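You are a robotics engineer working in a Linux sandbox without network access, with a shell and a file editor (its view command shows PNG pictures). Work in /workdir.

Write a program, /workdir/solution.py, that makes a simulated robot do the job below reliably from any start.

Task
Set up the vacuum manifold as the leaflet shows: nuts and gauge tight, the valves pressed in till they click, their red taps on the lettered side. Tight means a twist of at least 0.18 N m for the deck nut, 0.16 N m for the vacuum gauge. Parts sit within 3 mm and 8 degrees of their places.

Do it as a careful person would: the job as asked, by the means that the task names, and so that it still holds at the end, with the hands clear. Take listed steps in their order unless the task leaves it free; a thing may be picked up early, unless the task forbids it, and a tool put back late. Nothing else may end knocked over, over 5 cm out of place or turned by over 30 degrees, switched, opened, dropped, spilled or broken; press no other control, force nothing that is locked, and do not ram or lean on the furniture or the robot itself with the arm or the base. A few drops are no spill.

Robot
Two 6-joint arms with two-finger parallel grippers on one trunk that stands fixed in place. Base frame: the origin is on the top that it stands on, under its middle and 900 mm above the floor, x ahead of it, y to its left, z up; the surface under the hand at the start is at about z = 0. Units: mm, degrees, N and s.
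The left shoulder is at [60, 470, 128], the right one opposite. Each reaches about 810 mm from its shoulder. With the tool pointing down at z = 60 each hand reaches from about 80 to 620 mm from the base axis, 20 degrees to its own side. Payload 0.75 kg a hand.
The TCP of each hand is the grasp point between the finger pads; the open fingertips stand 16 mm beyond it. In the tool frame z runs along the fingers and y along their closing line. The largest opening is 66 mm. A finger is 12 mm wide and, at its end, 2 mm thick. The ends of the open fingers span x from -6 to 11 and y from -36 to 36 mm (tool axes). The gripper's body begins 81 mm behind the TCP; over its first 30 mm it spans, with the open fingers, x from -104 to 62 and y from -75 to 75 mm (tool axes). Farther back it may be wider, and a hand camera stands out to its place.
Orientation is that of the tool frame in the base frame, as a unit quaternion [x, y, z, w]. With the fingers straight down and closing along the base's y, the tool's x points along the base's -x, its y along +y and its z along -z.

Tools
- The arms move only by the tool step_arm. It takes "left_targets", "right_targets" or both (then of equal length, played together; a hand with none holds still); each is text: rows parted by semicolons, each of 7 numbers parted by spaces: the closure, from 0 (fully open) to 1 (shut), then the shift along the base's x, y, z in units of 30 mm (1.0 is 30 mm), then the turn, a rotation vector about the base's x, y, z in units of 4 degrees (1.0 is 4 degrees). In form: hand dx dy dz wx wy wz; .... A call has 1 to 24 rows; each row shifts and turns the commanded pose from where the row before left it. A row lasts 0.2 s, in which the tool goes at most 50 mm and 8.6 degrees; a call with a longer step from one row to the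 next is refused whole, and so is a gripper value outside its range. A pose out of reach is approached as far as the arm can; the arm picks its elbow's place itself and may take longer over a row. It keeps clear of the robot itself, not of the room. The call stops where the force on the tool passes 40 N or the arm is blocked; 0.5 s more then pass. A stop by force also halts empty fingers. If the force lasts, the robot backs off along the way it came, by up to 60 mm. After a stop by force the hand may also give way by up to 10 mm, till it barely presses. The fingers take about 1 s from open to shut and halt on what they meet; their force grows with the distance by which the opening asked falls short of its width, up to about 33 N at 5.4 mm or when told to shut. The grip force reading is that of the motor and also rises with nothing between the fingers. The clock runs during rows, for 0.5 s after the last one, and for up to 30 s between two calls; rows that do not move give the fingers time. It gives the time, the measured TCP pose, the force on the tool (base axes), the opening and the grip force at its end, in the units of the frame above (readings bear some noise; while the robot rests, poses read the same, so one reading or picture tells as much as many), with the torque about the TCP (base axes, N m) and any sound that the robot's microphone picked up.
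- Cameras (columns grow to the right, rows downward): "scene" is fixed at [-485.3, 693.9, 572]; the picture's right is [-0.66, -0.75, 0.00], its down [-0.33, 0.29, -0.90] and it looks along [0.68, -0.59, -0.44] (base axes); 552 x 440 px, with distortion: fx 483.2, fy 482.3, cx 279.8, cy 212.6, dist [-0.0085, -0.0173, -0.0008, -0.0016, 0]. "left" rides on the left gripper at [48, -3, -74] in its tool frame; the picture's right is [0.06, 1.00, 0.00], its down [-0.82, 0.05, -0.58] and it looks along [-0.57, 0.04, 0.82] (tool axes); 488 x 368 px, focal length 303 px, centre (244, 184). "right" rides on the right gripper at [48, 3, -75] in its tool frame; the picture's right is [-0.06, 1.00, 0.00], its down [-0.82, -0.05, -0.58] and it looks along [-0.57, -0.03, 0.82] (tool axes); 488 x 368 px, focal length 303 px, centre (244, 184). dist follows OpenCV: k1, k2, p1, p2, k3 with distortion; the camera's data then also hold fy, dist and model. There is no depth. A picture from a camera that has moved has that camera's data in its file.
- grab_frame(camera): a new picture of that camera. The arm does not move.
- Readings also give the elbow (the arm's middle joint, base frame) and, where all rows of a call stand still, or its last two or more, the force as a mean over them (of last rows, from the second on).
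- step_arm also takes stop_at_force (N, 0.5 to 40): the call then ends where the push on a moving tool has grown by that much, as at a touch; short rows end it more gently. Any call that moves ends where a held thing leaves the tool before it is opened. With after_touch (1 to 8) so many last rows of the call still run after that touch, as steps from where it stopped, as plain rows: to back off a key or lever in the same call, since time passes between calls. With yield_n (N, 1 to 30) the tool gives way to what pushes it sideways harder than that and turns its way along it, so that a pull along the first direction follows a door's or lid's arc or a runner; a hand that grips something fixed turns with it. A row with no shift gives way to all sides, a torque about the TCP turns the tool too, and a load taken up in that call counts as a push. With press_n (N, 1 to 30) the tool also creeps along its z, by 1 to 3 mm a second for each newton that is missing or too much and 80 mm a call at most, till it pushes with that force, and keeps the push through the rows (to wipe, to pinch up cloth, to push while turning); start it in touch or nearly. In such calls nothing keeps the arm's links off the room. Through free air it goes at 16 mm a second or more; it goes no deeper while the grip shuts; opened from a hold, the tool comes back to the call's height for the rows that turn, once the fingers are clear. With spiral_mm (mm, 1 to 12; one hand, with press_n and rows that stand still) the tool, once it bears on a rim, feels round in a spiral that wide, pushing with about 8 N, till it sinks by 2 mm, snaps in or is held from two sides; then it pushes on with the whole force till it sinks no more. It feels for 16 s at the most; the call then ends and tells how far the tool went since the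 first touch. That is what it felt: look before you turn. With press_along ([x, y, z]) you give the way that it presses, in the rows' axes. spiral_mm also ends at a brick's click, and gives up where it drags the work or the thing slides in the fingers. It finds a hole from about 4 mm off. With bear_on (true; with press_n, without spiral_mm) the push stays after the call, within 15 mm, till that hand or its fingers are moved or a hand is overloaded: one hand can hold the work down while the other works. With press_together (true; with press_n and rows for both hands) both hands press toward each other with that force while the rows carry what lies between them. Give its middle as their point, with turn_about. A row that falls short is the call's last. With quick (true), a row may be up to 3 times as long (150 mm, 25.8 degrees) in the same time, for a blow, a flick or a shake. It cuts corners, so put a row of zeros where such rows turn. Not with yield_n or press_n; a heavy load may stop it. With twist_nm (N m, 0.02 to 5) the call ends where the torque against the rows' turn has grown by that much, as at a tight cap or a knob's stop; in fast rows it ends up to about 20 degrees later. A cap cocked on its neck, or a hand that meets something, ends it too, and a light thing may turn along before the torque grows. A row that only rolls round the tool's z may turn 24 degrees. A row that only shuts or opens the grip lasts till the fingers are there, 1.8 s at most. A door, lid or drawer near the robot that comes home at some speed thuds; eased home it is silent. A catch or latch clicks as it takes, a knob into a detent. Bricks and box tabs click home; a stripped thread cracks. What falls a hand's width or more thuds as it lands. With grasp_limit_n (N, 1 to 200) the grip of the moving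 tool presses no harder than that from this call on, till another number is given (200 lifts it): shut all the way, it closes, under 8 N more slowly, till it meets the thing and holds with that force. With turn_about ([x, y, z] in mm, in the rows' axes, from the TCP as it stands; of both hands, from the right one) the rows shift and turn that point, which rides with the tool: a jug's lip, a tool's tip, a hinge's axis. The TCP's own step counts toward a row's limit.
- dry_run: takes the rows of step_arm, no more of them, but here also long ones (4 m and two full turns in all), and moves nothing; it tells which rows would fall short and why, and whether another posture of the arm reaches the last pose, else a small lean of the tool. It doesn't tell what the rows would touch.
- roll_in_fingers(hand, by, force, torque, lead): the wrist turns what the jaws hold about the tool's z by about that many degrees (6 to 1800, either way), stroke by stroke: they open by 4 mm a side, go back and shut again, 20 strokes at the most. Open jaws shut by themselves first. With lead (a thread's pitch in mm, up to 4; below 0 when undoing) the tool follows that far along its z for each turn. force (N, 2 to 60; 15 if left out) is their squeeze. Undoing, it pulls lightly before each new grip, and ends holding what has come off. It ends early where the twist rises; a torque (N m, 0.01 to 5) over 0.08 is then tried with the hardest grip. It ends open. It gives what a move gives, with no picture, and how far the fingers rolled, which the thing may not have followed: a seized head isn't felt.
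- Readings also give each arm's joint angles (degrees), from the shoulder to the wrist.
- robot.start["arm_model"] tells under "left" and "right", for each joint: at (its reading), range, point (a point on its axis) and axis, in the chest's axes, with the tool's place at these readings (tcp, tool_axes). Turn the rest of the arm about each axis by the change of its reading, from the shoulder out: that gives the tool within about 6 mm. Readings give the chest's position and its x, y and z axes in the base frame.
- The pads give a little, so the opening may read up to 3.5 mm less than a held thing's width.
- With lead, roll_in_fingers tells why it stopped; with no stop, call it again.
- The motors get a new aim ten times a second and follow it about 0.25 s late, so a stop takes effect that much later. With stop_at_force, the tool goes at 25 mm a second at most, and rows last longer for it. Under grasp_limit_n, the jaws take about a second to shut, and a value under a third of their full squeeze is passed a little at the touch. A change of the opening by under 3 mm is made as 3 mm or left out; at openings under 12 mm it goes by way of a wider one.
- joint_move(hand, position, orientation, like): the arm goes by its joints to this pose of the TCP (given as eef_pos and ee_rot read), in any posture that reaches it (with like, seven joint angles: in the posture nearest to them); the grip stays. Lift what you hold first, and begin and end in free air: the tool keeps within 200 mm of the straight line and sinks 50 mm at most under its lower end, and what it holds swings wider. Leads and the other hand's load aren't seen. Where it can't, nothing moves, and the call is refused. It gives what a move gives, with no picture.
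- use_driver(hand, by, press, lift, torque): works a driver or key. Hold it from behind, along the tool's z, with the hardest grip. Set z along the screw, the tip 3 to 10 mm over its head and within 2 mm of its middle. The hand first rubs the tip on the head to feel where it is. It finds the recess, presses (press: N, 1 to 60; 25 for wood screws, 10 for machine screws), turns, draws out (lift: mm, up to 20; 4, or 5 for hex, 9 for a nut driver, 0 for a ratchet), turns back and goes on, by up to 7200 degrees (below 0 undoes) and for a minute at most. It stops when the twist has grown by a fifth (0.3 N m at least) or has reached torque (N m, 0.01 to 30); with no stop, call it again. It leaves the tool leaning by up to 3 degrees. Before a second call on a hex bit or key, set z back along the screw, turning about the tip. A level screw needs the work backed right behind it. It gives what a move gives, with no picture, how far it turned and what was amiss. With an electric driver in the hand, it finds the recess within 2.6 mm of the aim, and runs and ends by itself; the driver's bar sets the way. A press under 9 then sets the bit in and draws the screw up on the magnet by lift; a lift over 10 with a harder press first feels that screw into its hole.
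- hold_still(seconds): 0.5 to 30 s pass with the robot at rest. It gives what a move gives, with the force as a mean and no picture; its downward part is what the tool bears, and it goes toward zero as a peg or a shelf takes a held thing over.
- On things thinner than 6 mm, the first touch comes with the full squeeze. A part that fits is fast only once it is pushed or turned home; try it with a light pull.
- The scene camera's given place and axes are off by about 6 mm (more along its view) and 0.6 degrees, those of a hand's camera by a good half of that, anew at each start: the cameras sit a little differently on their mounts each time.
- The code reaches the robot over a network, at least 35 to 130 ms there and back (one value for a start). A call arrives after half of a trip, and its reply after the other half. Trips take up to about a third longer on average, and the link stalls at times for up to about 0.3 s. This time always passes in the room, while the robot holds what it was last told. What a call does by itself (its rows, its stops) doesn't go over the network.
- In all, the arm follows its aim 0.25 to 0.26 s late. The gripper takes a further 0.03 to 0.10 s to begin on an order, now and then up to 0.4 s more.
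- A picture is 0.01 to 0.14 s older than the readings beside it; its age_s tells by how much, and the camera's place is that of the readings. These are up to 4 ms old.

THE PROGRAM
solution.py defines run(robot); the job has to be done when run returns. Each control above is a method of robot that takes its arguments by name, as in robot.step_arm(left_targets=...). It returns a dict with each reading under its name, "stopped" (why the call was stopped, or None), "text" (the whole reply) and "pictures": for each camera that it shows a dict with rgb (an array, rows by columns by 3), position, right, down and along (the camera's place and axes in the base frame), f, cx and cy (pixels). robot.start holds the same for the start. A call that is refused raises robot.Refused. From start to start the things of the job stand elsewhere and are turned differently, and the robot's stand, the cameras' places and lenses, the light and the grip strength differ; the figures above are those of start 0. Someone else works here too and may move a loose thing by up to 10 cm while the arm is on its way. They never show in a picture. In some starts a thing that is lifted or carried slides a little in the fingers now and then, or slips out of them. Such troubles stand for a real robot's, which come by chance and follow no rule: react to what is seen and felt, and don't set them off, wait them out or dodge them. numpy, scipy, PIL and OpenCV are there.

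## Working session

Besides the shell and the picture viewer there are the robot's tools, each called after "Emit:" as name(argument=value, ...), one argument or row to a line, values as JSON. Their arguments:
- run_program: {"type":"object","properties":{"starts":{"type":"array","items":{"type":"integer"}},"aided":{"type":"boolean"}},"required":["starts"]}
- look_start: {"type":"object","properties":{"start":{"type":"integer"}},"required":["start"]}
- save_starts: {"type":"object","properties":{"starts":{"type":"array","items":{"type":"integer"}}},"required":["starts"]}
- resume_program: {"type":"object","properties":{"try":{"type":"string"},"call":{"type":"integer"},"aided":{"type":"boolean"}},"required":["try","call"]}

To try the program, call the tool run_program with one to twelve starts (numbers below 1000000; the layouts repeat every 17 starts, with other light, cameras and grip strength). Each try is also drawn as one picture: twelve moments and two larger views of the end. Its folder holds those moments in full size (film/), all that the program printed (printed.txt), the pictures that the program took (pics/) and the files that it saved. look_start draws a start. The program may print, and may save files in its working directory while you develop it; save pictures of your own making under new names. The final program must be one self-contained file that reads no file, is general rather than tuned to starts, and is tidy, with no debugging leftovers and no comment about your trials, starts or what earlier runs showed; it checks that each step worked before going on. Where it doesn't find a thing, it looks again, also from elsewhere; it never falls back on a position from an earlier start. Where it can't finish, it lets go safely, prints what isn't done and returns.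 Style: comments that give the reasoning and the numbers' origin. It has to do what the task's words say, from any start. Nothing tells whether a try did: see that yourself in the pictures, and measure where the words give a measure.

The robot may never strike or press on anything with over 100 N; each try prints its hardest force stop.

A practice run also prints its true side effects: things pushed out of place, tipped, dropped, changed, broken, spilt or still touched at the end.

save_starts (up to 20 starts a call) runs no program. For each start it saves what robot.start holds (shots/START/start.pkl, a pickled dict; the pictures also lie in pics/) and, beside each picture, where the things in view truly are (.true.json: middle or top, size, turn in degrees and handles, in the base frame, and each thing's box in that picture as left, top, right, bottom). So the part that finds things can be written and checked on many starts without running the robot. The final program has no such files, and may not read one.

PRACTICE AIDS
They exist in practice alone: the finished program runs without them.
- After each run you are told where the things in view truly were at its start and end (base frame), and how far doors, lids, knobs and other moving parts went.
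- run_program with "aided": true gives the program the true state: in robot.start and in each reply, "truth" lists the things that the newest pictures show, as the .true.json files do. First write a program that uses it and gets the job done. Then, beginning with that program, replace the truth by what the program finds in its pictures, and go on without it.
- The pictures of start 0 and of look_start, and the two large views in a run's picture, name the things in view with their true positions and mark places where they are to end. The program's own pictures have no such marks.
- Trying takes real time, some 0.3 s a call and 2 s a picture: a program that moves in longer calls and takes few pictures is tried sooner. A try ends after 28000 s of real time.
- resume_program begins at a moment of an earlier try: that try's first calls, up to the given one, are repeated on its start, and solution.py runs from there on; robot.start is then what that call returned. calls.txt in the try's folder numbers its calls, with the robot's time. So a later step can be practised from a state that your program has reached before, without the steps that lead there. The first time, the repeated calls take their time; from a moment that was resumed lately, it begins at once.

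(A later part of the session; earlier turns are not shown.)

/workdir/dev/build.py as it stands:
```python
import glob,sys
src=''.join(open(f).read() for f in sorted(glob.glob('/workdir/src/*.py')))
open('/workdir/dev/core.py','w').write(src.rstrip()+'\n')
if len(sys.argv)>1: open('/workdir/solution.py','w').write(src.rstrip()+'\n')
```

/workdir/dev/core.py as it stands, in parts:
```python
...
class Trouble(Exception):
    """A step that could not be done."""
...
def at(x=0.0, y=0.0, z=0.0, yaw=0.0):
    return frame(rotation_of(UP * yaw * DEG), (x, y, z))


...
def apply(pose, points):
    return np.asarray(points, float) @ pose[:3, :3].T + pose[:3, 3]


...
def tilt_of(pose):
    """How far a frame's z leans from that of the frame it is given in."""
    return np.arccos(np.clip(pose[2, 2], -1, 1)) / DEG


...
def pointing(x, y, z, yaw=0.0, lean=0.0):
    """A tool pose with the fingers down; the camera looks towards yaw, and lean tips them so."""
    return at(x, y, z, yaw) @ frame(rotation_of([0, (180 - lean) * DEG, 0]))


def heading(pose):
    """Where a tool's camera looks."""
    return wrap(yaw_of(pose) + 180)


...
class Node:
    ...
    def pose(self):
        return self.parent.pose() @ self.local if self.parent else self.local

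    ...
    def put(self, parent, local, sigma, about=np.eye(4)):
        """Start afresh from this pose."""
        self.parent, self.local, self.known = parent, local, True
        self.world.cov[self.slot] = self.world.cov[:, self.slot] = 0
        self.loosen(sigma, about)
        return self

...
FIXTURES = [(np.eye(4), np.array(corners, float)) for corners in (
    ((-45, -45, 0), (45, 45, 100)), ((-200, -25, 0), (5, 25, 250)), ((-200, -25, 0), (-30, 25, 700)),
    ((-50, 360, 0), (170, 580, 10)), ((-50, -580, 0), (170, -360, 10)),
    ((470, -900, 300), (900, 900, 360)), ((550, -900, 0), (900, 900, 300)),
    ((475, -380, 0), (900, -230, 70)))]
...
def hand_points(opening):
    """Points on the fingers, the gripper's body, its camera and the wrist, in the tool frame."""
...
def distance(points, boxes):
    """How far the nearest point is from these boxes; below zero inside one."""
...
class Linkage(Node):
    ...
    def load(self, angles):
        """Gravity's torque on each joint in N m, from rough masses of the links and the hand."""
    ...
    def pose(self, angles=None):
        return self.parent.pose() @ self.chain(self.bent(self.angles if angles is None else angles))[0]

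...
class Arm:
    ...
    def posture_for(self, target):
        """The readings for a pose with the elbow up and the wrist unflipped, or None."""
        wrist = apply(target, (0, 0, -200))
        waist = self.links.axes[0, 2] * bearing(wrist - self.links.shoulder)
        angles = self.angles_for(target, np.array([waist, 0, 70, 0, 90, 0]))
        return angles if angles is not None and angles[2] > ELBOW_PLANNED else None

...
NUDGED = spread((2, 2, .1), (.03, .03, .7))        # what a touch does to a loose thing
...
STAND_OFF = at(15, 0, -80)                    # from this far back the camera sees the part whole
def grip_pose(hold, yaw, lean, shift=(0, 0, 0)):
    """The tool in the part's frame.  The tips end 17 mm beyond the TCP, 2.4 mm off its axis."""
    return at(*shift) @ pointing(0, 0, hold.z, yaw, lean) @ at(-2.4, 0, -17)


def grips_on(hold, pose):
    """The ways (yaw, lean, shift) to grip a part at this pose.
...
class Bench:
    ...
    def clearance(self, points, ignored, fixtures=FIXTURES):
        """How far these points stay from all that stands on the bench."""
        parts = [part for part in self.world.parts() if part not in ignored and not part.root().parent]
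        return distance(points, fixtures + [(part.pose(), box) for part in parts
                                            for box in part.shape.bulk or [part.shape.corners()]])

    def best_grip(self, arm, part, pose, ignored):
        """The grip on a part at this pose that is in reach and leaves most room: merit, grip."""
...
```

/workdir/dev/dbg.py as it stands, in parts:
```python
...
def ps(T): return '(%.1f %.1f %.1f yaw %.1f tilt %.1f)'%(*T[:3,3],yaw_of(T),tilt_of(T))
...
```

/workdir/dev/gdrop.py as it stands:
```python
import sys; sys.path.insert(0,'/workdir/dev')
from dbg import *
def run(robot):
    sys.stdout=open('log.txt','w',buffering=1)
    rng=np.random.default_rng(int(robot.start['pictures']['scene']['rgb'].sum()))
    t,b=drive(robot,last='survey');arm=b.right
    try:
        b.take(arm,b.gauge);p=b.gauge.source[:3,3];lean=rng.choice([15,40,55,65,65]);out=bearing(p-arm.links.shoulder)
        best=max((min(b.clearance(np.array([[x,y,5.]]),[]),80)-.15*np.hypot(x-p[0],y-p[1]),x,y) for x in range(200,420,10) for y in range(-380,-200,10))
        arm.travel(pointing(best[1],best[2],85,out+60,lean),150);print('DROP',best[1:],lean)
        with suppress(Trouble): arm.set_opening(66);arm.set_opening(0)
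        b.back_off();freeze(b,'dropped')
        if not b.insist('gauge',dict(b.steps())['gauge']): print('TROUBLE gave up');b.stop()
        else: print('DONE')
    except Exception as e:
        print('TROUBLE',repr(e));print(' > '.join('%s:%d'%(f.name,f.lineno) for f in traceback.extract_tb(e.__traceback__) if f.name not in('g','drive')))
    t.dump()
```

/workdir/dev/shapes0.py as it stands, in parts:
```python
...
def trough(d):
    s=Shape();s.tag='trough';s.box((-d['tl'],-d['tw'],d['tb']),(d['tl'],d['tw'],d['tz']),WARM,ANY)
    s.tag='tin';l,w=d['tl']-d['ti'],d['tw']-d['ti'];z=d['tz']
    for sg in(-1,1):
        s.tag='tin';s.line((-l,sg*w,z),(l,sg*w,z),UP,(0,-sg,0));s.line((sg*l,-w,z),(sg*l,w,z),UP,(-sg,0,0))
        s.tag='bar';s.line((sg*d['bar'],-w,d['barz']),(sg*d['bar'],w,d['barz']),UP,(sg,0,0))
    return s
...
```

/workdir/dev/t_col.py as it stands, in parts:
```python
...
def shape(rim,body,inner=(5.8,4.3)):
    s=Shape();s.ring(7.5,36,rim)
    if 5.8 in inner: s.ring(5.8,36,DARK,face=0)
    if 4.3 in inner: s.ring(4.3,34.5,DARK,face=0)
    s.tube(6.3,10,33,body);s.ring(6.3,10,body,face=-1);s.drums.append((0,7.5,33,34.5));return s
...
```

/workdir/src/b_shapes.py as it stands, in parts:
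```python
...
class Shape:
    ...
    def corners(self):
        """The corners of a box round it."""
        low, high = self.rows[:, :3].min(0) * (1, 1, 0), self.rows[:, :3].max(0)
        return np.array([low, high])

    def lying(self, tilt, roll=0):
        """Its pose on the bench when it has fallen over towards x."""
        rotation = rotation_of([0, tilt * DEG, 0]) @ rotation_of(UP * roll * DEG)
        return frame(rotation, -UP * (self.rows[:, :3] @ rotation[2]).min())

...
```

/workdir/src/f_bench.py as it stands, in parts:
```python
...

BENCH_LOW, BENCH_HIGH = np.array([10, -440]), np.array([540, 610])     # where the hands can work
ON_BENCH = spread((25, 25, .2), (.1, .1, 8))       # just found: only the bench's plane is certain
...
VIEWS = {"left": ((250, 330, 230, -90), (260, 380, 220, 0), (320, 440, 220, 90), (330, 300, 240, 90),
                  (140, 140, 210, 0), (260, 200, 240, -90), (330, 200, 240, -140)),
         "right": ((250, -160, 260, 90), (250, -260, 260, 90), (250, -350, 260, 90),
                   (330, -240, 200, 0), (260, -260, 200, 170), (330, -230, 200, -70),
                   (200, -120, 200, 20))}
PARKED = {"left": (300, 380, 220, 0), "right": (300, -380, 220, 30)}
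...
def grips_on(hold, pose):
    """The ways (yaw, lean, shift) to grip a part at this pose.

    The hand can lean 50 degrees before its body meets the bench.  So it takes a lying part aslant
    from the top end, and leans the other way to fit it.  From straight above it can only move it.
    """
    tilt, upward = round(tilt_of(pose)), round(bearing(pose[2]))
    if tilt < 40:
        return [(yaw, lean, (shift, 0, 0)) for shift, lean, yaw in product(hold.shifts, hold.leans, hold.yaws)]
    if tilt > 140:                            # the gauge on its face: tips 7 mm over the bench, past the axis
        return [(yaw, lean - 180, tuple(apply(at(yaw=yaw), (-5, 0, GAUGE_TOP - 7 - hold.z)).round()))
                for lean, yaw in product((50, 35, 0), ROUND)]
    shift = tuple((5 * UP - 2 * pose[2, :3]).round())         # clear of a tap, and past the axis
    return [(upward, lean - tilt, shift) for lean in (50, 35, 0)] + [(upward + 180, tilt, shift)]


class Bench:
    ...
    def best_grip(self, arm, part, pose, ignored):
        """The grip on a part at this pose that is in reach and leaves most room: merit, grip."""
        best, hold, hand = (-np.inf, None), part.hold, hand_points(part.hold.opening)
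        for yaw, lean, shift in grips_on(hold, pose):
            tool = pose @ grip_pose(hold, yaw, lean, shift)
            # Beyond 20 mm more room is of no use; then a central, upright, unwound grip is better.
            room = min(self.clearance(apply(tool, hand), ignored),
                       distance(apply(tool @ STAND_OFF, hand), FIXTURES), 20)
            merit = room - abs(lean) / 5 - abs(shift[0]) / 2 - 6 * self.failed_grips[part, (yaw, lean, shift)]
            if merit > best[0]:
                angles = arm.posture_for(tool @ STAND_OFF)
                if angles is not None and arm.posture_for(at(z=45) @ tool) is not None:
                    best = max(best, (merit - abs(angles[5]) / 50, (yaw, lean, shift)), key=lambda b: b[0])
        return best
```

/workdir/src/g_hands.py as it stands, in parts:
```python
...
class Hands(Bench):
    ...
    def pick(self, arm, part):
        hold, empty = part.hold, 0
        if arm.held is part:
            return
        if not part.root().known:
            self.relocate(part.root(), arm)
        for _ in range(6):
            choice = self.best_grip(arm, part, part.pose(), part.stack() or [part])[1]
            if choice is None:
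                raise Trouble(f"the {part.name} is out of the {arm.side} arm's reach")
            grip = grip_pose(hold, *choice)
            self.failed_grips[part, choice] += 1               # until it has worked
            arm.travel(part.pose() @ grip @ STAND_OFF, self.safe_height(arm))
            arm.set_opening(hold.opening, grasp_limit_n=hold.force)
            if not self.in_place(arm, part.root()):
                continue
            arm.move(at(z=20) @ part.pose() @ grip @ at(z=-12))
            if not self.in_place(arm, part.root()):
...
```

```bash
cd /workdir; cat src/e_arm.py
```

```text
# ---------------------------------------------------------------------------- the arms

JOINTS = [0, 1, 3, 4, 5, 6]                   # the third of the seven readings is a dummy
FULL_OPENING = 66.0
# Friction holds each joint back by this much (degrees) in the way that it last moved; measured
# from the readings of moves to and fro.
FRICTION_LAG = np.array([.14, .97, .52, .16, .28, .2])
# The arm is straight at an elbow reading of 11.  The command lies some 6 mm beyond the sagging
# arm, so moves keep 8 mm of stretch in hand and plans 20 mm.
ELBOW_MOVING, ELBOW_PLANNED = 30.0, 41.0

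# What the hands keep off, as boxes in their frames, with room for the ways in which the robot may
# stand: the trunk, which leans back, the arms' feet, the leaflet, the shelf, and things under it.
FIXTURES = [(np.eye(4), np.array(corners, float)) for corners in (
    ((-45, -45, 0), (45, 45, 100)), ((-200, -25, 0), (5, 25, 250)), ((-200, -25, 0), (-30, 25, 700)),
    ((-50, 360, 0), (170, 580, 10)), ((-50, -580, 0), (170, -360, 10)),
    ((470, -900, 300), (900, 900, 360)), ((550, -900, 0), (900, 900, 300)),
    ((475, -380, 0), (900, -230, 70)))]
FIXTURES.append((at(388, 90, 0, -6) @ frame(rotation_of([0, 20 * DEG, 0])), np.array([(0, -235, 0), (200, 240, 320)])))
# The robot keeps a hand about 90 mm from the axis of a shoulder: an octagon of four boxes.
FIXTURES += [(at(60, y, 0, yaw), np.array([(-88, -36, 0), (88, 36, 200)]))
             for y in (-470, 470) for yaw in (0, 45, 90, 135)]


def hand_points(opening):
    """Points on the fingers, the gripper's body, its camera and the wrist, in the tool frame."""
    fingers = np.vstack([finger_outline(opening, side)[:6] for side in (-1, 1)])
    roots = [(x, side * (y + opening / 2), -59) for x, y in ((-30, 18), (17, 28)) for side in (-1, 1)]
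    body = [*product((-50, 0, 50), (-75, 0, 75), [-81]), *product((-104, 62), (-30, 30), (-81, -130))]
    wrist = list(product((-30, 30), (-30, 30), (-180, -230)))
    return np.vstack([fingers, (fingers[:-1] + fingers[1:]) / 2, roots, body, (62, 0, -65), wrist])


def distance(points, boxes):
    """How far the nearest point is from these boxes; below zero inside one."""
    nearest = np.inf
    for pose, (low, high) in boxes:
        local = apply(inv(pose), points)
        out = np.maximum(low - local, local - high)
        inside = np.minimum(out[:, :2].max(1), 0) * (out[:, 2] < 0)
        nearest = min(nearest, (np.linalg.norm(np.maximum(out, 0), axis=1) + inside).min())
    return nearest


class Linkage(Node):
    """An arm's joints.  Its states are each joint's offset and its give under gravity."""

    def __init__(self, world, model, chest):
        super().__init__(world)
        self.give_slot = world.new_states(6)
        self.offset, self.give = np.zeros(6), np.zeros(6)
        self.axes = np.array(model["axis"])[JOINTS]
        self.axes /= np.linalg.norm(self.axes, axis=1)[:, None]
        self.shoulder = np.array(model["point"][1]) + UP * chest[2]
        self.points = np.array(model["point"])[JOINTS] - model["point"][1]
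        self.zero = self.angles = np.array(model["at"])[JOINTS]
        self.limits = np.array(model["range"])[JOINTS]
        self.tool = frame(Rotation.from_matrix(np.array(model["tool_axes"]).T).as_matrix(),
                          np.subtract(model["tcp"], model["point"][1]))
        # The task tells of errors of 2 to 6 degrees at the hand, which change with the load.
        self.parent = Node(world).put(None, frame(None, self.shoulder), spread((7, 7, 4), .4))
        self.loosen(np.full(6, 2.0))
        world.cov[self.give_slot, self.give_slot] = np.eye(6) * .5 ** 2

    def chain(self, angles):
        """From the shoulder: the tool's pose, the joints' axes and points on them."""
        pose, axes, points = np.eye(4), [], []
        for axis, point, turn in zip(self.axes, self.points, (angles - self.zero) * DEG):
            axes.append(pose[:3, :3] @ axis)
            points.append(apply(pose, point))
            rotation = rotation_of(axis * turn)
            pose = pose @ frame(rotation, point - rotation @ point)
        return pose @ self.tool, np.array(axes), np.array(points)

    def load(self, angles):
        """Gravity's torque on each joint in N m, from rough masses of the links and the hand."""
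        tool, axes, points = self.chain(angles)
        masses = ((.8, (points[1] + points[2]) / 2, 2), (.7, (points[2] + points[4]) / 2, 3),
                  (.4, points[4], 4), (.9, apply(tool, (0, 0, -110)), 6))
        torque = np.zeros(6)
        for mass, centre, joints in masses:
            lever = centre - points[:joints]
            torque[:joints] += mass * (axes[:joints, 1] * lever[:, 0] - axes[:joints, 0] * lever[:, 1])
        return torque * 9.81e-3

    def bent(self, angles):
        return angles + self.offset + self.give * self.load(angles)

    def read_pose(self, angles):
        """The tool's pose as the robot reads it at these angles."""
        return frame(None, self.shoulder) @ self.chain(angles)[0]

    def pose(self, angles=None):
        return self.parent.pose() @ self.chain(self.bent(self.angles if angles is None else angles))[0]

    def jacobian(self):
        _, axes, points = self.chain(self.bent(self.angles))
        turns = adjoint(self.parent.pose()) @ np.c_[np.cross(points, axes), axes].T * DEG
        matrix = self.parent.jacobian()
        matrix[:, self.slot], matrix[:, self.give_slot] = turns, turns * self.load(self.angles)
        return matrix

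    def nudge(self, change):
        self.offset, self.give = self.offset + change[self.slot], self.give + change[self.give_slot]

    def rates(self, angles):
        """The tool's shift and turn for a degree of each joint."""
        tool, axes, points = self.chain(angles)
        return np.c_[np.cross(axes, tool[:3, 3] - points), axes].T * DEG

    def solve(self, target, angles, pose_at):
        """The angles near these at which pose_at gives the target; None if there are none."""
        for _ in range(40):
            miss = gap(pose_at(angles), target)
            if np.abs(miss / spread(.01, .005)).max() < 1:
                return angles
            step = np.linalg.lstsq(self.rates(angles), miss, rcond=None)[0]
            angles = angles + step / max(1, np.abs(step).max() / 20)
        return None


class Arm:
    """Moves a hand to true poses, and keeps the estimate in step with its readings."""

    def __init__(self, robot, world, side):
        self.robot, self.world, self.side = robot, world, side
        self.links = Linkage(world, robot.start["arm_model"][side], robot.start["chest position"])
        self.tool = Node(world).put(self.links, np.eye(4), self.UNMODELLED)
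        self.closure, self.held, self.heard = 0.0, None, ""
        self.note(robot.start)
        self.last_view = self.top = self.links.angles
        self.commanded = self.links.read_pose(self.links.angles)[:3, :3]
        data = robot.start["pictures"][side]
        self.mount = inv(self.links.read_pose(self.links.angles)) @ self.camera_pose(data)
        self.camera = Node(world).put(self.tool, self.mount, spread((2, 2, 4), .35))
        self.fit_fingers(Picture(data))

    # What the joints' model leaves unexplained; it changes over about 100 mm of travel.
    UNMODELLED = spread(.7, .2)

    @staticmethod
    def camera_pose(data):
        axes = np.array([data["right"], data["down"], data["along"]]).T
        return frame(Rotation.from_matrix(axes).as_matrix(), data["position"])

    def note(self, reply):
        """Take in a reply's readings; the TCP's is finer than the angles', so it refines them."""
        angles = np.array(reply[self.side + "_joint angles"])[JOINTS]
        rates = self.links.rates(angles)[:3]
        miss = reply[self.side + "_eef_pos"] - self.links.read_pose(angles)[:3, 3]
        self.links.angles = angles + rates.T @ np.linalg.solve(rates @ rates.T + np.eye(3), miss)
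        self.opening = reply[self.side + "_gripper_width"]
        self.reply = reply
        self.heard += reply["text"].partition("heard:")[2].partition("\n")[0]

    def fit_fingers(self, picture):
        """The fingers are fixed to the tool, so their outline tells where the camera sits."""
        self.tool.shape = finger_shape(self.opening)
        self.calibrated = bool(self.world.match(picture, self.camera, [self.tool], .7))
        self.tool.shape = None

    def pose(self):
        return self.tool.pose()

    def outline(self):
        """Points on the hand and on what it holds, in the tool frame."""
        load = self.held.stack() if self.held else []
        return np.vstack([hand_points(self.opening)] + [apply(inv(self.pose()) @ part.pose(), part.shape.rows[::4, :3])
                                                        for part in load])

    def photo(self):
        """A new picture.  The unmodelled error fades with the way gone since the last one."""
        data = self.robot.grab_frame(camera=self.side)["pictures"][self.side]
        way = gap(self.links.read_pose(self.last_view), self.links.read_pose(self.links.angles))
        kept = .97 * np.exp(-np.square(way / spread(100, 25)).sum())
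        self.last_view = self.links.angles
        self.tool.local = exp(kept * gap(np.eye(4), self.tool.local))
        self.world.cov[self.tool.slot] *= kept
        self.world.cov[:, self.tool.slot] *= kept
        self.tool.loosen(self.UNMODELLED * np.sqrt(1 - kept ** 2))
        picture = Picture(data)
        if not self.calibrated:
            self.fit_fingers(picture)
        picture.mask_fingers(inv(self.camera.local), self.opening)
        return picture

    def angles_for(self, target, near=None):
        """The readings at which the tool is truly at the target, or None out of reach."""
        links = self.links
        angles = links.solve(target @ inv(self.tool.local), links.angles if near is None else near,
                             links.pose)
        low, high = links.limits[:, 0] + 2, links.limits[:, 1] - 2
        low[2] = ELBOW_MOVING
        # An arm that has got beyond these bounds has to be able to come back.
        low, high = np.minimum(low, links.angles - .5), np.maximum(high, links.angles + .5)
        return angles if angles is not None and (low < angles).all() and (angles < high).all() else None

    def send(self, steps, **options):
        """Play these shifts and turns as rows; False if a wanted stop ended them."""
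        for first in range(0, len(steps), 24):
            rows = steps[first:first + 24]
            text = ";".join(" ".join(f"{v:.5f}" for v in (self.closure, *row / spread(30, 4)))
                            for row in rows)
            self.note(self.robot.step_arm(**{self.side + "_targets": text}, **options))
            for row in rows:
                self.commanded = rotation_of(row[3:]) @ self.commanded
            stopped, short = self.reply["stopped"], "out of reach" in self.reply["text"]
            if stopped or short:
                self.commanded = self.links.read_pose(self.links.angles)[:3, :3]
            if self.held and self.opening < .6 * self.held.hold.width:
                raise Trouble(f"the {self.held.name} slipped out of the fingers")
            if short or stopped and not options:
                raise Trouble(f"the {self.side} arm did not get there: {stopped or 'out of reach'}")
            if stopped:
                return False
        return True

    def play(self, commands, **options):
        """Lead the command through these joint angles."""
        steps, last = [], self.links.read_pose(self.links.angles)
        for command in commands:
            pose = self.links.read_pose(command)
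            step, last = gap(last, pose), pose
            parts = int(max(np.linalg.norm(step[:3]) / 48, np.linalg.norm(step[3:]) / DEG / 8.4)) + 1
            steps += [step / parts] * parts
        return self.send(steps, **options)

    def follow(self, path, **options):
        """Go through these joint angles, each command leading its joint by the friction's lag.

        The lead is taken back at the end, or else the joints would creep on.
        """
        angles, commands, run, lag = self.links.angles, [], np.zeros(6), np.zeros(6)
        for ahead in path:
            turn = ahead - angles
            run = np.where(run * turn >= 0, run + turn, turn)
            lag = np.where(np.abs(run) > .04, FRICTION_LAG * np.sign(run), lag)
            commands.append(ahead + lag)
            angles = ahead
        return self.play(commands + [commands[-1], angles], **options)

    def line(self, targets, step):
        """Joint angles along straight lines through true poses, at most step mm apart."""
        pose, path = self.pose(), [self.links.angles]
        for target in targets:
            way = gap(pose, target)
            rows = max(np.linalg.norm(way[:3]) / step, np.linalg.norm(way[3:]) / DEG / 7)
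            for share in np.linspace(0, 1, int(rows + .99) + 1)[1:]:
                between = frame(rotation_of(way[3:] * share) @ pose[:3, :3], pose[:3, 3] + way[:3] * share)
                path.append(self.angles_for(between, path[-1]))
                if path[-1] is None:
                    raise Trouble(f"the {self.side} arm cannot reach {between[:3, 3].round()}")
            pose = target
        return path[1:] or path

    def move(self, *targets, step=35.0, **options):
        return self.follow(self.line(targets, step), **options)

    def glide(self, target, step=2.5, **options):
        """Go on towards a pose with no lead, as the joints are sliding that way already."""
        return self.play(self.line([target], step), **options)

    def approach(self, target, point=(0, 0, 15), aside=4.0):
        """Come down onto a pose with a point of the tool on its mark to about 0.7 mm.

        Small moves to and fro vanish in the friction.  So the way is a slant on which the waist
        slides too, in stages that each make up for most of the miss; the rest of it is noise.
        Returns False if something holds the hand up.
        """
        side = np.cross(UP, target[:3, 3] - self.links.shoulder)
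        slant = 20 * UP + aside * side / np.linalg.norm(side)
        mark = frame(None, slant) @ target @ at(*point)
        self.move(mark @ inv(at(*point)))
        self.top = self.links.angles
        for share in (.6, .33, .13, 0):
            pose = self.pose() @ at(*point)
            miss = gap(pose, mark) * np.repeat([.75, .5], 3)
            ahead = frame(None, share * slant) @ target @ at(*point)
            aim = frame(rotation_of(miss[3:]) @ pose[:3, :3], pose[:3, 3] + miss[:3] + gap(mark, ahead)[:3])
            self.glide(aim @ inv(at(*point)))
            mark = ahead
            if share < .6 and gap(mark, self.pose() @ at(*point))[2] > 7:     # friction may take the first
                return False
        return True

    def relax(self):
        """Take back the lag that the joints built up in an approach, so that they stay put."""
        turn = self.links.angles - self.top
        self.play([self.links.angles - np.clip(turn, -FRICTION_LAG, FRICTION_LAG)])

    def press(self, force):
        """Push straight down, and ease off again, or the soft arm would lunge when let go.

        Under a load from below the hand swings outwards; a lead of one in eight cancels the side force.
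        """
        inward = (self.links.shoulder - self.pose()[:3, 3]) * (1, 1, 0)
        turn = self.links.read_pose(self.links.angles)[:3, :3] @ self.pose()[:3, :3].T
        way = turn @ (.125 * inward / np.linalg.norm(inward) - UP)
        for push, rows in ((force, 10), (1, 6)):
            self.send([np.zeros(6)] * rows, press_n=push, press_along=way.tolist())

    def roll(self, angle, step=23.0, **options):
        """Turn the last joint alone, clockwise from above.

        That takes the commanded axis of the tool; the measured one sags by a degree or two.
        """
        rows = int(abs(angle) / step) + 1
        return self.send([np.r_[0, 0, 0, self.commanded[:, 2] * angle * DEG / rows]] * rows, **options)

    def rolled(self):
        """How far the last joint stands clockwise from the middle of its range."""
        return self.links.angles[5] * np.sign(self.links.axes[5] @ self.links.tool[:3, 2])

    def posture_for(self, target):
        """The readings for a pose with the elbow up and the wrist unflipped, or None."""
        wrist = apply(target, (0, 0, -200))
        waist = self.links.axes[0, 2] * bearing(wrist - self.links.shoulder)
        angles = self.angles_for(target, np.array([waist, 0, 70, 0, 90, 0]))
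        return angles if angles is not None and angles[2] > ELBOW_PLANNED else None

    def raised(self, pose, height):
        """A pose lifted to this height, drawn towards the shoulder for reach and room, and if need be upright."""
        inward = (self.links.shoulder - pose[:3, 3]) * (1, 1, 0)
        best, most, points = None, -np.inf, self.outline()
        for turned in pose, pointing(*pose[:3, 3], heading(pose)):
            for share in np.arange(0, .3, .03):
                lifted = frame(None, UP * max(height - pose[2, 3], 0) + share * inward) @ turned
                room = min(distance(apply(lifted, points), FIXTURES), 15)
                if room > most and self.posture_for(lifted) is not None:
                    best, most = lifted, room
            if best is not None:
                return best
        raise Trouble(f"the {self.side} arm cannot reach {pose[:3, 3].round()}")

    def travel(self, target, height):
        """Rise to this height, swing over the target by the joints, and sink onto it."""
        start, end = self.raised(self.pose(), height), self.raised(target, height)
        first, last = self.posture_for(start), self.posture_for(end)
        way = [start]
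        for share in np.linspace(0, 1, 2 + int(np.abs(last - first).max() / 20))[1:-1]:
            between = self.links.pose(first + share * (last - first)) @ self.tool.local
            way.append(self.raised(between, min(start[2, 3], end[2, 3])))
        self.move(*way, end, target)

    def set_opening(self, opening, **options):
        self.closure = float(np.clip(1 - opening / FULL_OPENING, 0, 1))
        self.play([self.links.angles], **options)
```

```bash
cd /workdir/dev; export OMP_NUM_THREADS=1 OPENBLAS_NUM_THREADS=1; cat > t_86.py <<'E'
from dbg import *
n,b=pickle.load(open('/workdir/runs/051_start86/dropped.pkl','rb'))
g=b.gauge;a=b.right
g.put(None,at(379.3,-130.6,0,90)@g.shape.lying(180),NUDGED)
print(ps(g.pose()),[ (p.name,p.pose()[:3,3].round()) for p in (b.trough,b.funnel_rack,b.base)])
hold=g.hold;hand=hand_points(hold.opening)
for yaw,lean,shift in grips_on(hold,g.pose()):
    tool=g.pose()@grip_pose(hold,yaw,lean,shift)
    r=b.clearance(apply(tool,hand),[g]);r2=distance(apply(tool@STAND_OFF,hand),FIXTURES)
    ok=a.posture_for(tool@STAND_OFF) is not None and a.posture_for(at(z=45)@tool) is not None
    if ok and min(r,r2)>-10: print(yaw,lean,'head %.0f room %.0f %.0f'%(heading(tool),r,r2))
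print(b.best_grip(a,g,g.pose(),[g]))
print(b.funnel_rack.shape.corners(),b.funnel_rack.shape.bulk,b.funnels[0].shape.corners(),b.trough.shape.corners())
E
python t_86.py; sed -n 60,120p ../src/b_shapes.py | grep -n -A12 "def finger_outline"; grep -n -A14 "def finger_outline" ../src/b_shapes.py
```

```text
(379.3 -130.6 35.0 yaw -90.0 tilt 180.0) [('waste trough', array([ 274., -114.,    0.])), ('funnel rack', array([ 264., -197.,   -0.])), ('manifold base', array([237., 137.,   0.]))]
75 -130 head 15 room -8 61
75 -145 head 15 room -7 53
(np.float64(-36.61469437184174), (75, -130, (np.float64(-1.0), np.float64(-5.0), np.float64(14.0))))
[[-89.7 -22.3   0. ]
 [ 89.7  22.3  18. ]] [] [[-11.54 -11.55   0.  ]
 [ 11.55  11.55  58.  ]] [[-87.8 -22.1   0. ]
 [ 87.8  22.1  42.8]]
235:def finger_outline(opening, side):
236-    """A finger's outline as its camera sees it, in the tool frame, from the base of its far edge
237-    round the tip to its knuckle; fitted to pictures at several openings."""
238-    corners = np.array([(-25.4, 6.3, -45), (-2.56, -.1, 17), (7.3, .1, 17.5), (7.3, 1, 17.5),
239-                        (14.8, 17.5, -20), (17.4, 23.2, -33), (17.4, 120, -33)])
240-    return (corners + (0, opening / 2, 0)) * (1, side, 1)
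241-
242-
243-def finger_shape(opening):
244-    shape = Shape()
245-    for side in (-1, 1):
246-        outline = finger_outline(opening, side)
247-        for k, out in ((0, -side), (1, -side), (3, side)):
248-            along = outline[k + 1] - outline[k]
249-            shape.add(np.linspace(outline[k], outline[k + 1], 32)[1:-1], along / np.linalg.norm(along),
```

```bash
cd /workdir; export OMP_NUM_THREADS=1 OPENBLAS_NUM_THREADS=1; python - <<'E'
import re
p='src/f_bench.py';s=open(p).read()
s=s.replace("np.array([10, -440]), np.array([540, 610])","np.array([10, -610]), np.array([540, 610])")
s=s.replace("                   (200, -120, 200, 20))}","                   (200, -120, 200, 20), (330, -380, 220, -60))}")
s=s.replace('''    from the top end, and leans the other way to fit it.  From straight above it can only move it.
    """''','''    from the top end, and leans the other way to fit it.  From straight above it can only move it.
    The gauge may also lie on its face; it is then gripped 7 mm over the bench, a little past its axis.
    """''')
s=s.replace("    if tilt > 140:                            # the gauge on its face: tips 7 mm over the bench, past the axis\n","    if tilt > 140:\n")
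s=s.replace('''        best, hold, hand = (-np.inf, None), part.hold, hand_points(part.hold.opening)
        for yaw''','''        best, hold, hand = (-np.inf, None), part.hold, hand_points(part.hold.opening)
        # Standing parts have room for a hand, if less than their neighbours' boxes tell; fallen ones may not.
        needed = 0 if tilt_of(pose) > 40 else -np.inf
        for yaw''')
s=s.replace("            if merit > best[0]:\n                angles","            if room > needed and merit > best[0]:\n                angles")
open(p,'w').write(s)
p='src/g_hands.py';s=open(p).read()
s=s.replace('''raise Trouble(f"the {part.name} is out of the {arm.side} arm's reach")''','''raise Trouble(f"the {arm.side} hand has no reach or no room to take the {part.name}")''')
open(p,'w').write(s)
E
python dev/build.py; cd dev; cat > t_v.py <<'E'
from dbg import *
n,b=pickle.load(open('/workdir/runs/051_start86/dropped.pkl','rb'))
a=b.right;v=VIEWS['right'][-1]
print(a.posture_for(pointing(*v)),b.clearance(apply(pointing(*v),hand_points(66)),[]))
g=b.gauge
for tilt in (180,90,53):
  print('tilt',tilt)
  for y in range(-100,-561,-40):
    row=''
    for x in range(120,501,40):
        ok=0
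        for yaw in ((0,) if tilt==180 else (0,90,180,270)):
            g.put(None,at(x,y,0,yaw)@g.shape.lying(tilt),NUDGED)
            free=b.clearance(apply(g.pose(),g.shape.rows[::4,:3]),[g])>0
            ok+=free and b.best_grip(a,g,g.pose(),[g])[1] is not None
        row+=' %s'%(ok if free else '#')
    print(y,row)
E
time python t_v.py
```

```text
[ 18.88 -13.11 105.65  -1.25  85.89  83.03] 50.0480947161671
tilt 180
-100  1 1 # # # # # # # #
-140  1 1 # # # # # # # #
-180  # # # # # # # 1 1 0
-220  # # # # # # # 1 1 #
-260  # 1 1 1 1 1 1 1 1 #
-300  # 1 1 1 1 1 1 1 1 #
-340  # # 1 1 1 1 1 1 1 #
-380  # # 1 1 1 1 1 1 1 #
-420  # # 1 1 1 1 1 1 1 1
-460  # # 1 1 1 1 1 1 1 1
-500  # # 1 1 1 1 1 1 1 1
-540  # # 1 1 1 1 1 1 1 1
tilt 90
-100  4 2 # # # # # # # #
-140  4 2 # # # # # # # #
-180  # # # # # # # 2 0 0
-220  2 2 # # 1 1 1 2 1 #
-260  # 3 4 4 4 4 4 4 1 #
-300  2 3 4 4 4 4 4 4 1 #
-340  # # 2 4 4 4 4 4 1 #
-380  # # 2 4 4 4 4 4 2 #
-420  # # 2 3 4 4 4 4 3 1
-460  # # 1 3 4 4 4 4 3 1
-500  # # 1 3 4 4 4 4 3 1
-540  # # 1 4 4 4 4 4 3 1
tilt 53
-100  4 2 # # # # # # # #
-140  4 2 # # # # # # # #
-180  # # # # # # # 2 0 0
-220  # 2 # # # # # 2 1 #
-260  # 3 3 3 3 4 4 4 1 #
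-300  2 4 4 4 4 4 4 4 1 #
-340  # # 4 4 4 4 4 4 1 #
-380  # # 2 4 4 4 4 4 2 #
-420  # # 2 4 4 4 4 4 3 1
-460  # # 1 4 4 4 4 4 3 1
-500  # # 1 4 4 4 4 4 3 1
-540  # # 1 4 4 4 4 4 3 1
real	0m30.686s
user	0m30.276s
sys	0m0.040s
```

```bash
cd /workdir; cp dev/gdrop.py solution.py
```

```text
(no output)
```

Emit:
run_program(
  starts=[53,86,60,63,71,75],
  aided=true,
)

```text
start 53: the program ran to its end; ended at 311 s after 172 calls; force stops 0; side effects: none; picture: runs/052_start53/film.png
truly, at the start (base frame, mm): manifold base middle [253.0, 141.0, 42.0], turned -97.0 degrees; waste trough middle [230.0, -104.0, 22.0], turned -12.0 degrees; manifold deck middle [299.0, 366.0, 6.0], turned 0.0 degrees; spin column middle [235.0, 533.0, 26.0], turned -102.0 degrees; column funnel middle [123.0, -218.0, 34.0], turned -94.0 degrees; spin column middle [279.0, 524.0, 26.0], turned -102.0 degrees; column funnel middle [168.0, -222.0, 34.0], turned -94.0 degrees; spin column middle [323.0, 515.0, 26.0], turned -102.0 degrees; column funnel middle [212.0, -225.0, 34.0], turned -94.0 degrees; spin column middle [367.0, 506.0, 26.0], turned -102.0 degrees; column funnel middle [257.0, -228.0, 34.0], turned -94.0 degrees; deck nut middle [261.0, -319.0, 8.0], turned -56.0 degrees; vacuum gauge middle [382.0, -330.0, 18.0], turned -80.0 degrees; luer valve middle [222.0, 490.0, 29.0], turned -102.0 degrees; luer valve middle [267.0, 481.0, 29.0], turned -102.0 degrees; luer valve middle [311.0, 472.0, 29.0], turned -102.0 degrees
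truly, at the end (base frame, mm): manifold base middle [251.0, 140.0, 42.0], turned -98.0 degrees; waste trough middle [230.0, -104.0, 22.0], turned -12.0 degrees; manifold deck middle [299.0, 366.0, 6.0], turned 0.0 degrees; spin column middle [235.0, 533.0, 26.0], turned -102.0 degrees; column funnel middle [123.0, -218.0, 34.0], turned -94.0 degrees; spin column middle [279.0, 524.0, 26.0], turned -102.0 degrees; column funnel middle [168.0, -222.0, 34.0], turned -94.0 degrees; spin column middle [323.0, 515.0, 26.0], turned -102.0 degrees; column funnel middle [212.0, -225.0, 34.0], turned -94.0 degrees; spin column middle [367.0, 506.0, 26.0], turned -102.0 degrees; column funnel middle [257.0, -228.0, 34.0], turned -94.0 degrees; deck nut middle [261.0, -319.0, 8.0], turned -56.0 degrees; vacuum gauge middle [233.0, -1.0, 68.0], turned -161.0 degrees; luer valve middle [222.0, 490.0, 29.0], turned -102.0 degrees; luer valve middle [267.0, 481.0, 29.0], turned -102.0 degrees; luer valve middle [311.0, 472.0, 29.0], turned -102.0 degrees

start 86: the program ran to its end; ended at 298 s after 166 calls; force stops 0; side effects: none; picture: runs/052_start86/film.png
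truly, at the start (base frame, mm): manifold base middle [246.0, 137.0, 42.0], turned -79.0 degrees; waste trough middle [284.0, -114.0, 22.0], turned 8.0 degrees; manifold deck middle [326.0, 357.0, 6.0], turned 0.0 degrees; spin column middle [267.0, 513.0, 26.0], turned -89.0 degrees; column funnel middle [207.0, -199.0, 34.0], turned -88.0 degrees; spin column middle [312.0, 514.0, 26.0], turned -89.0 degrees; column funnel middle [252.0, -198.0, 34.0], turned -88.0 degrees; spin column middle [357.0, 515.0, 26.0], turned -89.0 degrees; column funnel middle [297.0, -196.0, 34.0], turned -88.0 degrees; spin column middle [402.0, 516.0, 26.0], turned -89.0 degrees; column funnel middle [342.0, -194.0, 34.0], turned -88.0 degrees; deck nut middle [109.0, -212.0, 8.0], turned -77.0 degrees; deck nut middle [133.0, -273.0, 8.0], turned -108.0 degrees; vacuum gauge middle [427.0, -253.0, 18.0], turned -123.0 degrees; luer valve middle [265.0, 468.0, 29.0], turned -89.0 degrees; luer valve middle [310.0, 469.0, 29.0], turned -89.0 degrees
truly, at the end (base frame, mm): manifold base middle [241.0, 133.0, 42.0], turned -82.0 degrees; waste trough middle [284.0, -114.0, 22.0], turned 8.0 degrees; manifold deck middle [326.0, 357.0, 6.0], turned 0.0 degrees; spin column middle [267.0, 513.0, 26.0], turned -89.0 degrees; column funnel middle [207.0, -199.0, 34.0], turned -88.0 degrees; spin column middle [312.0, 514.0, 26.0], turned -89.0 degrees; spin column middle [357.0, 515.0, 26.0], turned -89.0 degrees; spin column middle [402.0, 516.0, 26.0], turned -89.0 degrees; deck nut middle [109.0, -212.0, 8.0], turned -77.0 degrees; deck nut middle [133.0, -273.0, 8.0], turned -108.0 degrees; vacuum gauge middle [262.0, -7.0, 68.0], turned -102.0 degrees; luer valve middle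 [265.0, 468.0, 29.0], turned -89.0 degrees; luer valve middle [310.0, 469.0, 29.0], turned -89.0 degrees; luer valve middle [355.0, 470.0, 29.0], turned -89.0 degrees; luer valve middle [400.0, 471.0, 29.0], turned -89.0 degrees; narrow parts block middle [274.0, -197.0, 9.0], turned -88.0 degrees

start 60: the program ran to its end; ended at 348 s after 204 calls; force stops 0; side effects: none; picture: runs/052_start60/film.png
truly, at the start (base frame, mm): manifold base middle [209.0, 132.0, 42.0], turned -64.0 degrees; waste trough middle [271.0, -112.0, 22.0], turned -21.0 degrees; manifold deck middle [288.0, 385.0, 6.0], turned 2.0 degrees; spin column middle [204.0, 523.0, 26.0], turned -97.0 degrees; column funnel middle [214.0, -220.0, 34.0], turned -89.0 degrees; spin column middle [248.0, 518.0, 26.0], turned -97.0 degrees; column funnel middle [259.0, -220.0, 34.0], turned -89.0 degrees; spin column middle [293.0, 512.0, 26.0], turned -97.0 degrees; column funnel middle [304.0, -219.0, 34.0], turned -89.0 degrees; spin column middle [338.0, 507.0, 26.0], turned -97.0 degrees; column funnel middle [349.0, -218.0, 34.0], turned -89.0 degrees; deck nut middle [134.0, -284.0, 8.0], turned -101.0 degrees; deck nut middle [147.0, -205.0, 8.0], turned -101.0 degrees; vacuum gauge middle [332.0, -294.0, 18.0], turned -103.0 degrees; luer valve middle [195.0, 479.0, 29.0], turned -97.0 degrees; luer valve middle [240.0, 474.0, 29.0], turned -97.0 degrees
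truly, at the end (base frame, mm): manifold base middle [206.0, 127.0, 42.0], turned -66.0 degrees; waste trough middle [271.0, -112.0, 22.0], turned -21.0 degrees; manifold deck middle [288.0, 385.0, 6.0], turned 2.0 degrees; spin column middle [204.0, 523.0, 26.0], turned -97.0 degrees; column funnel middle [214.0, -220.0, 34.0], turned -89.0 degrees; spin column middle [248.0, 518.0, 26.0], turned -97.0 degrees; column funnel middle [259.0, -220.0, 34.0], turned -89.0 degrees; spin column middle [293.0, 512.0, 26.0], turned -97.0 degrees; column funnel middle [304.0, -219.0, 34.0], turned -89.0 degrees; spin column middle [338.0, 507.0, 26.0], turned -97.0 degrees; column funnel middle [349.0, -218.0, 34.0], turned -89.0 degrees; deck nut middle [134.0, -284.0, 8.0], turned -101.0 degrees; deck nut middle [147.0, -205.0, 8.0], turned -101.0 degrees; vacuum gauge middle [263.0, -3.0, 68.0], turned -133.0 degrees; luer valve middle [195.0, 479.0, 29.0], turned -97.0 degrees; luer valve middle [240.0, 474.0, 29.0], turned -97.0 degrees

start 63: the program ran to its end; ended at 288 s after 160 calls; force stops 0; side effects: none; picture: runs/052_start63/film.png
truly, at the start (base frame, mm): manifold base middle [210.0, 95.0, 42.0], turned -69.0 degrees; waste trough middle [234.0, -147.0, 22.0], turned -1.0 degrees; manifold deck middle [275.0, 365.0, 6.0], turned 6.0 degrees; spin column middle [224.0, 506.0, 26.0], turned -86.0 degrees; column funnel middle [237.0, -219.0, 34.0], turned -88.0 degrees; spin column middle [269.0, 509.0, 26.0], turned -86.0 degrees; column funnel middle [282.0, -218.0, 34.0], turned -88.0 degrees; spin column middle [314.0, 511.0, 26.0], turned -86.0 degrees; column funnel middle [327.0, -216.0, 34.0], turned -88.0 degrees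; spin column middle [359.0, 514.0, 26.0], turned -86.0 degrees; column funnel middle [372.0, -215.0, 34.0], turned -88.0 degrees; deck nut middle [107.0, -228.0, 8.0], turned -107.0 degrees; deck nut middle [123.0, -301.0, 8.0], turned -60.0 degrees; vacuum gauge middle [334.0, -291.0, 18.0], turned -62.0 degrees; luer valve middle [224.0, 460.0, 29.0], turned -86.0 degrees; luer valve middle [269.0, 463.0, 29.0], turned -86.0 degrees
truly, at the end (base frame, mm): manifold base middle [208.0, 93.0, 42.0], turned -70.0 degrees; waste trough middle [234.0, -147.0, 22.0], turned -1.0 degrees; manifold deck middle [275.0, 365.0, 6.0], turned 6.0 degrees; spin column middle [224.0, 506.0, 26.0], turned -86.0 degrees; column funnel middle [237.0, -219.0, 34.0], turned -86.0 degrees; spin column middle [269.0, 509.0, 26.0], turned -86.0 degrees; column funnel middle [282.0, -216.0, 34.0], turned -86.0 degrees; spin column middle [314.0, 511.0, 26.0], turned -86.0 degrees; spin column middle [359.0, 514.0, 26.0], turned -86.0 degrees; column funnel middle [372.0, -208.0, 34.0], turned -86.0 degrees; deck nut middle [107.0, -228.0, 8.0], turned -107.0 degrees; deck nut middle [123.0, -301.0, 8.0], turned -60.0 degrees; vacuum gauge middle [257.0, -40.0, 68.0], turned -131.0 degrees; luer valve middle [224.0, 460.0, 29.0], turned -86.0 degrees; luer valve middle [269.0, 463.0, 29.0], turned -86.0 degrees; luer valve middle [314.0, 466.0, 29.0], turned -86.0 degrees

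start 71: the program ran to its end; ended at 352 s after 190 calls; force stops 0; side effects: none; picture: runs/052_start71/film.png
truly, at the start (base frame, mm): manifold base middle [230.0, 111.0, 42.0], turned -107.0 degrees; waste trough middle [315.0, -147.0, 22.0], turned -3.0 degrees; manifold deck middle [256.0, 380.0, 6.0], turned 11.0 degrees; spin column middle [223.0, 522.0, 26.0], turned -87.0 degrees; column funnel middle [241.0, -220.0, 34.0], turned -93.0 degrees; spin column middle [268.0, 524.0, 26.0], turned -87.0 degrees; column funnel middle [286.0, -222.0, 34.0], turned -93.0 degrees; spin column middle [313.0, 527.0, 26.0], turned -87.0 degrees; column funnel middle [331.0, -225.0, 34.0], turned -93.0 degrees; spin column middle [358.0, 529.0, 26.0], turned -87.0 degrees; column funnel middle [376.0, -227.0, 34.0], turned -93.0 degrees; deck nut middle [301.0, -336.0, 8.0], turned -94.0 degrees; deck nut middle [177.0, -299.0, 8.0], turned -100.0 degrees; vacuum gauge middle [446.0, -177.0, 18.0], turned -101.0 degrees; luer valve middle [268.0, 479.0, 29.0], turned -87.0 degrees; luer valve middle [313.0, 482.0, 29.0], turned -87.0 degrees
truly, at the end (base frame, mm): manifold base middle [230.0, 110.0, 42.0], turned -107.0 degrees; waste trough middle [315.0, -147.0, 22.0], turned -3.0 degrees; manifold deck middle [256.0, 380.0, 6.0], turned 11.0 degrees; spin column middle [223.0, 522.0, 26.0], turned -87.0 degrees; spin column middle [268.0, 524.0, 26.0], turned -87.0 degrees; column funnel middle [286.0, -222.0, 34.0], turned -93.0 degrees; spin column middle [313.0, 527.0, 26.0], turned -87.0 degrees; column funnel middle [331.0, -225.0, 34.0], turned -93.0 degrees; spin column middle [358.0, 529.0, 26.0], turned -87.0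 degrees; column funnel middle [376.0, -227.0, 34.0], turned -93.0 degrees; deck nut middle [301.0, -336.0, 8.0], turned -94.0 degrees; vacuum gauge middle [188.0, -26.0, 68.0], turned 14.0 degrees; luer valve middle [223.0, 477.0, 29.0], turned -87.0 degrees; luer valve middle [268.0, 479.0, 29.0], turned -87.0 degrees; luer valve middle [313.0, 482.0, 29.0], turned -87.0 degrees; luer valve middle [357.0, 484.0, 29.0], turned -87.0 degrees

start 75: the program ran to its end; ended at 314 s after 177 calls; force stops 0; side effects: none; picture: runs/052_start75/film.png
truly, at the start (base frame, mm): manifold base middle [233.0, 101.0, 42.0], turned -91.0 degrees; waste trough middle [275.0, -135.0, 22.0], turned 2.0 degrees; manifold deck middle [245.0, 345.0, 6.0], turned 0.0 degrees; spin column middle [219.0, 507.0, 26.0], turned -89.0 degrees; column funnel middle [206.0, -202.0, 34.0], turned -96.0 degrees; spin column middle [264.0, 508.0, 26.0], turned -89.0 degrees; column funnel middle [250.0, -206.0, 34.0], turned -96.0 degrees; spin column middle [309.0, 509.0, 26.0], turned -89.0 degrees; column funnel middle [295.0, -211.0, 34.0], turned -96.0 degrees; spin column middle [354.0, 510.0, 26.0], turned -89.0 degrees; column funnel middle [340.0, -215.0, 34.0], turned -96.0 degrees; deck nut middle [69.0, -249.0, 8.0], turned -120.0 degrees; deck nut middle [145.0, -230.0, 8.0], turned -102.0 degrees; vacuum gauge middle [434.0, -240.0, 18.0], turned -112.0 degrees; luer valve middle [216.0, 462.0, 29.0], turned -89.0 degrees; luer valve middle [261.0, 463.0, 29.0], turned -89.0 degrees
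truly, at the end (base frame, mm): manifold base middle [231.0, 99.0, 42.0], turned -91.0 degrees; waste trough middle [275.0, -135.0, 22.0], turned 2.0 degrees; manifold deck middle [245.0, 345.0, 6.0], turned 0.0 degrees; spin column middle [219.0, 507.0, 26.0], turned -89.0 degrees; column funnel middle [206.0, -202.0, 34.0], turned -96.0 degrees; spin column middle [264.0, 508.0, 26.0], turned -89.0 degrees; column funnel middle [250.0, -206.0, 34.0], turned -96.0 degrees; spin column middle [309.0, 509.0, 26.0], turned -89.0 degrees; column funnel middle [295.0, -211.0, 34.0], turned -96.0 degrees; spin column middle [354.0, 510.0, 26.0], turned -89.0 degrees; column funnel middle [340.0, -215.0, 34.0], turned -96.0 degrees; deck nut middle [69.0, -249.0, 8.0], turned -120.0 degrees; deck nut middle [145.0, -230.0, 8.0], turned -102.0 degrees; vacuum gauge middle [228.0, -43.0, 68.0], turned 136.0 degrees; luer valve middle [216.0, 462.0, 29.0], turned -89.0 degrees; luer valve middle [261.0, 463.0, 29.0], turned -89.0 degrees
```

```bash
cd /workdir; cp dev/solution50.py solution.py; for s in 53 86 60 63 71 75; do echo "-- $s"; grep -E "DROP|find gauge \(|PICKED|set down|TROUBLE|DONE|^gauge:" runs/052_start$s/log.txt | tail -n +3 | cut -c1-110; done
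```

```text
-- 53
DROP (380, -330) 15
37 t90 r find gauge (390.8 -312.7 21.9 yaw 59.0 tilt 89.2)
50 t112 r PICKED gauge w 42.2 heading 50 lean 179
52 t114 r PICKED gauge w 42.2 heading 49 lean 179
52 t114 r set down at (330.0 -370.0 6.5 yaw -88.7 tilt 49.0)
75 t162 r PICKED gauge w 42.8 heading 78 lean 130
DONE
-- 86
DROP (390, -290) 40
36 t90 r find gauge (383.0 -399.9 34.9 yaw -83.6 tilt 178.5)
49 t116 r PICKED gauge w 42.6 heading 8 lean 145
51 t117 r PICKED gauge w 42.6 heading 8 lean 145
51 t117 r set down at (330.0 -370.0 29.8 yaw 0.4 tilt 104.8)
59 t138 r find gauge (326.4 -348.4 6.9 yaw -86.5 tilt 53.4)
73 t166 r PICKED gauge w 42.6 heading 87 lean 130
DONE
-- 60
DROP (330, -330) 65
39 t94 r find gauge (224.7 -270.6 34.9 yaw 179.7 tilt 178.7)
52 t122 r PICKED gauge w 42.4 heading 104 lean 130
54 t123 r PICKED gauge w 42.4 heading 103 lean 130
54 t123 r set down at (170.0 -280.0 23.0 yaw -140.4 tilt 91.6)
77 t168 r PICKED gauge w 42.4 heading 136 lean 129
79 t170 r PICKED gauge w 42.4 heading 136 lean 130
79 t170 r set down at (170.0 -150.0 0.0 yaw -119.3 tilt 0.0)
101 t207 r PICKED gauge w 42.6 heading 77 lean 180
DONE
-- 63
DROP (340, -320) 65
39 t92 r find gauge (428.2 -291.8 6.8 yaw 131.1 tilt 53.9)
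52 t114 r PICKED gauge w 42.4 heading -46 lean 179
54 t116 r PICKED gauge w 42.4 heading -46 lean 178
54 t116 r set down at (310.0 -330.0 2.0 yaw 138.3 tilt 13.6)
75 t153 r PICKED gauge w 43.5 heading 44 lean 172
DONE
-- 71
DROP (390, -330) 55
38 t97 r find gauge (390.4 -368.6 34.9 yaw -43.5 tilt 177.8)
51 t122 r PICKED gauge w 42.6 heading 65 lean 129
53 t124 r PICKED gauge w 42.6 heading 65 lean 129
53 t124 r set down at (130.0 -250.0 21.7 yaw 52.6 tilt 89.1)
77 t168 r PICKED gauge w 42.1 heading 145 lean 129
79 t170 r PICKED gauge w 42.1 heading 145 lean 129
79 t170 r set down at (170.0 -200.0 0.0 yaw 63.8 tilt 0.0)
102 t212 r PICKED gauge w 42.6 heading 19 lean 180
DONE
-- 75
DROP (390, -310) 40
35 t89 r find gauge (485.0 -374.4 35.0 yaw -9.9 tilt 177.9)
48 t112 r PICKED gauge w 42.6 heading 53 lean 131
50 t114 r PICKED gauge w 42.6 heading 53 lean 131
50 t114 r set down at (230.0 -320.0 22.0 yaw -118.6 tilt 89.9)
73 t158 r PICKED gauge w 42.2 heading -29 lean 129
75 t160 r PICKED gauge w 42.2 heading -29 lean 129
75 t160 r set down at (310.0 -330.0 0.0 yaw -158.5 tilt 0.0)
97 t196 r PICKED gauge w 42.6 heading 21 lean 180
DONE
```

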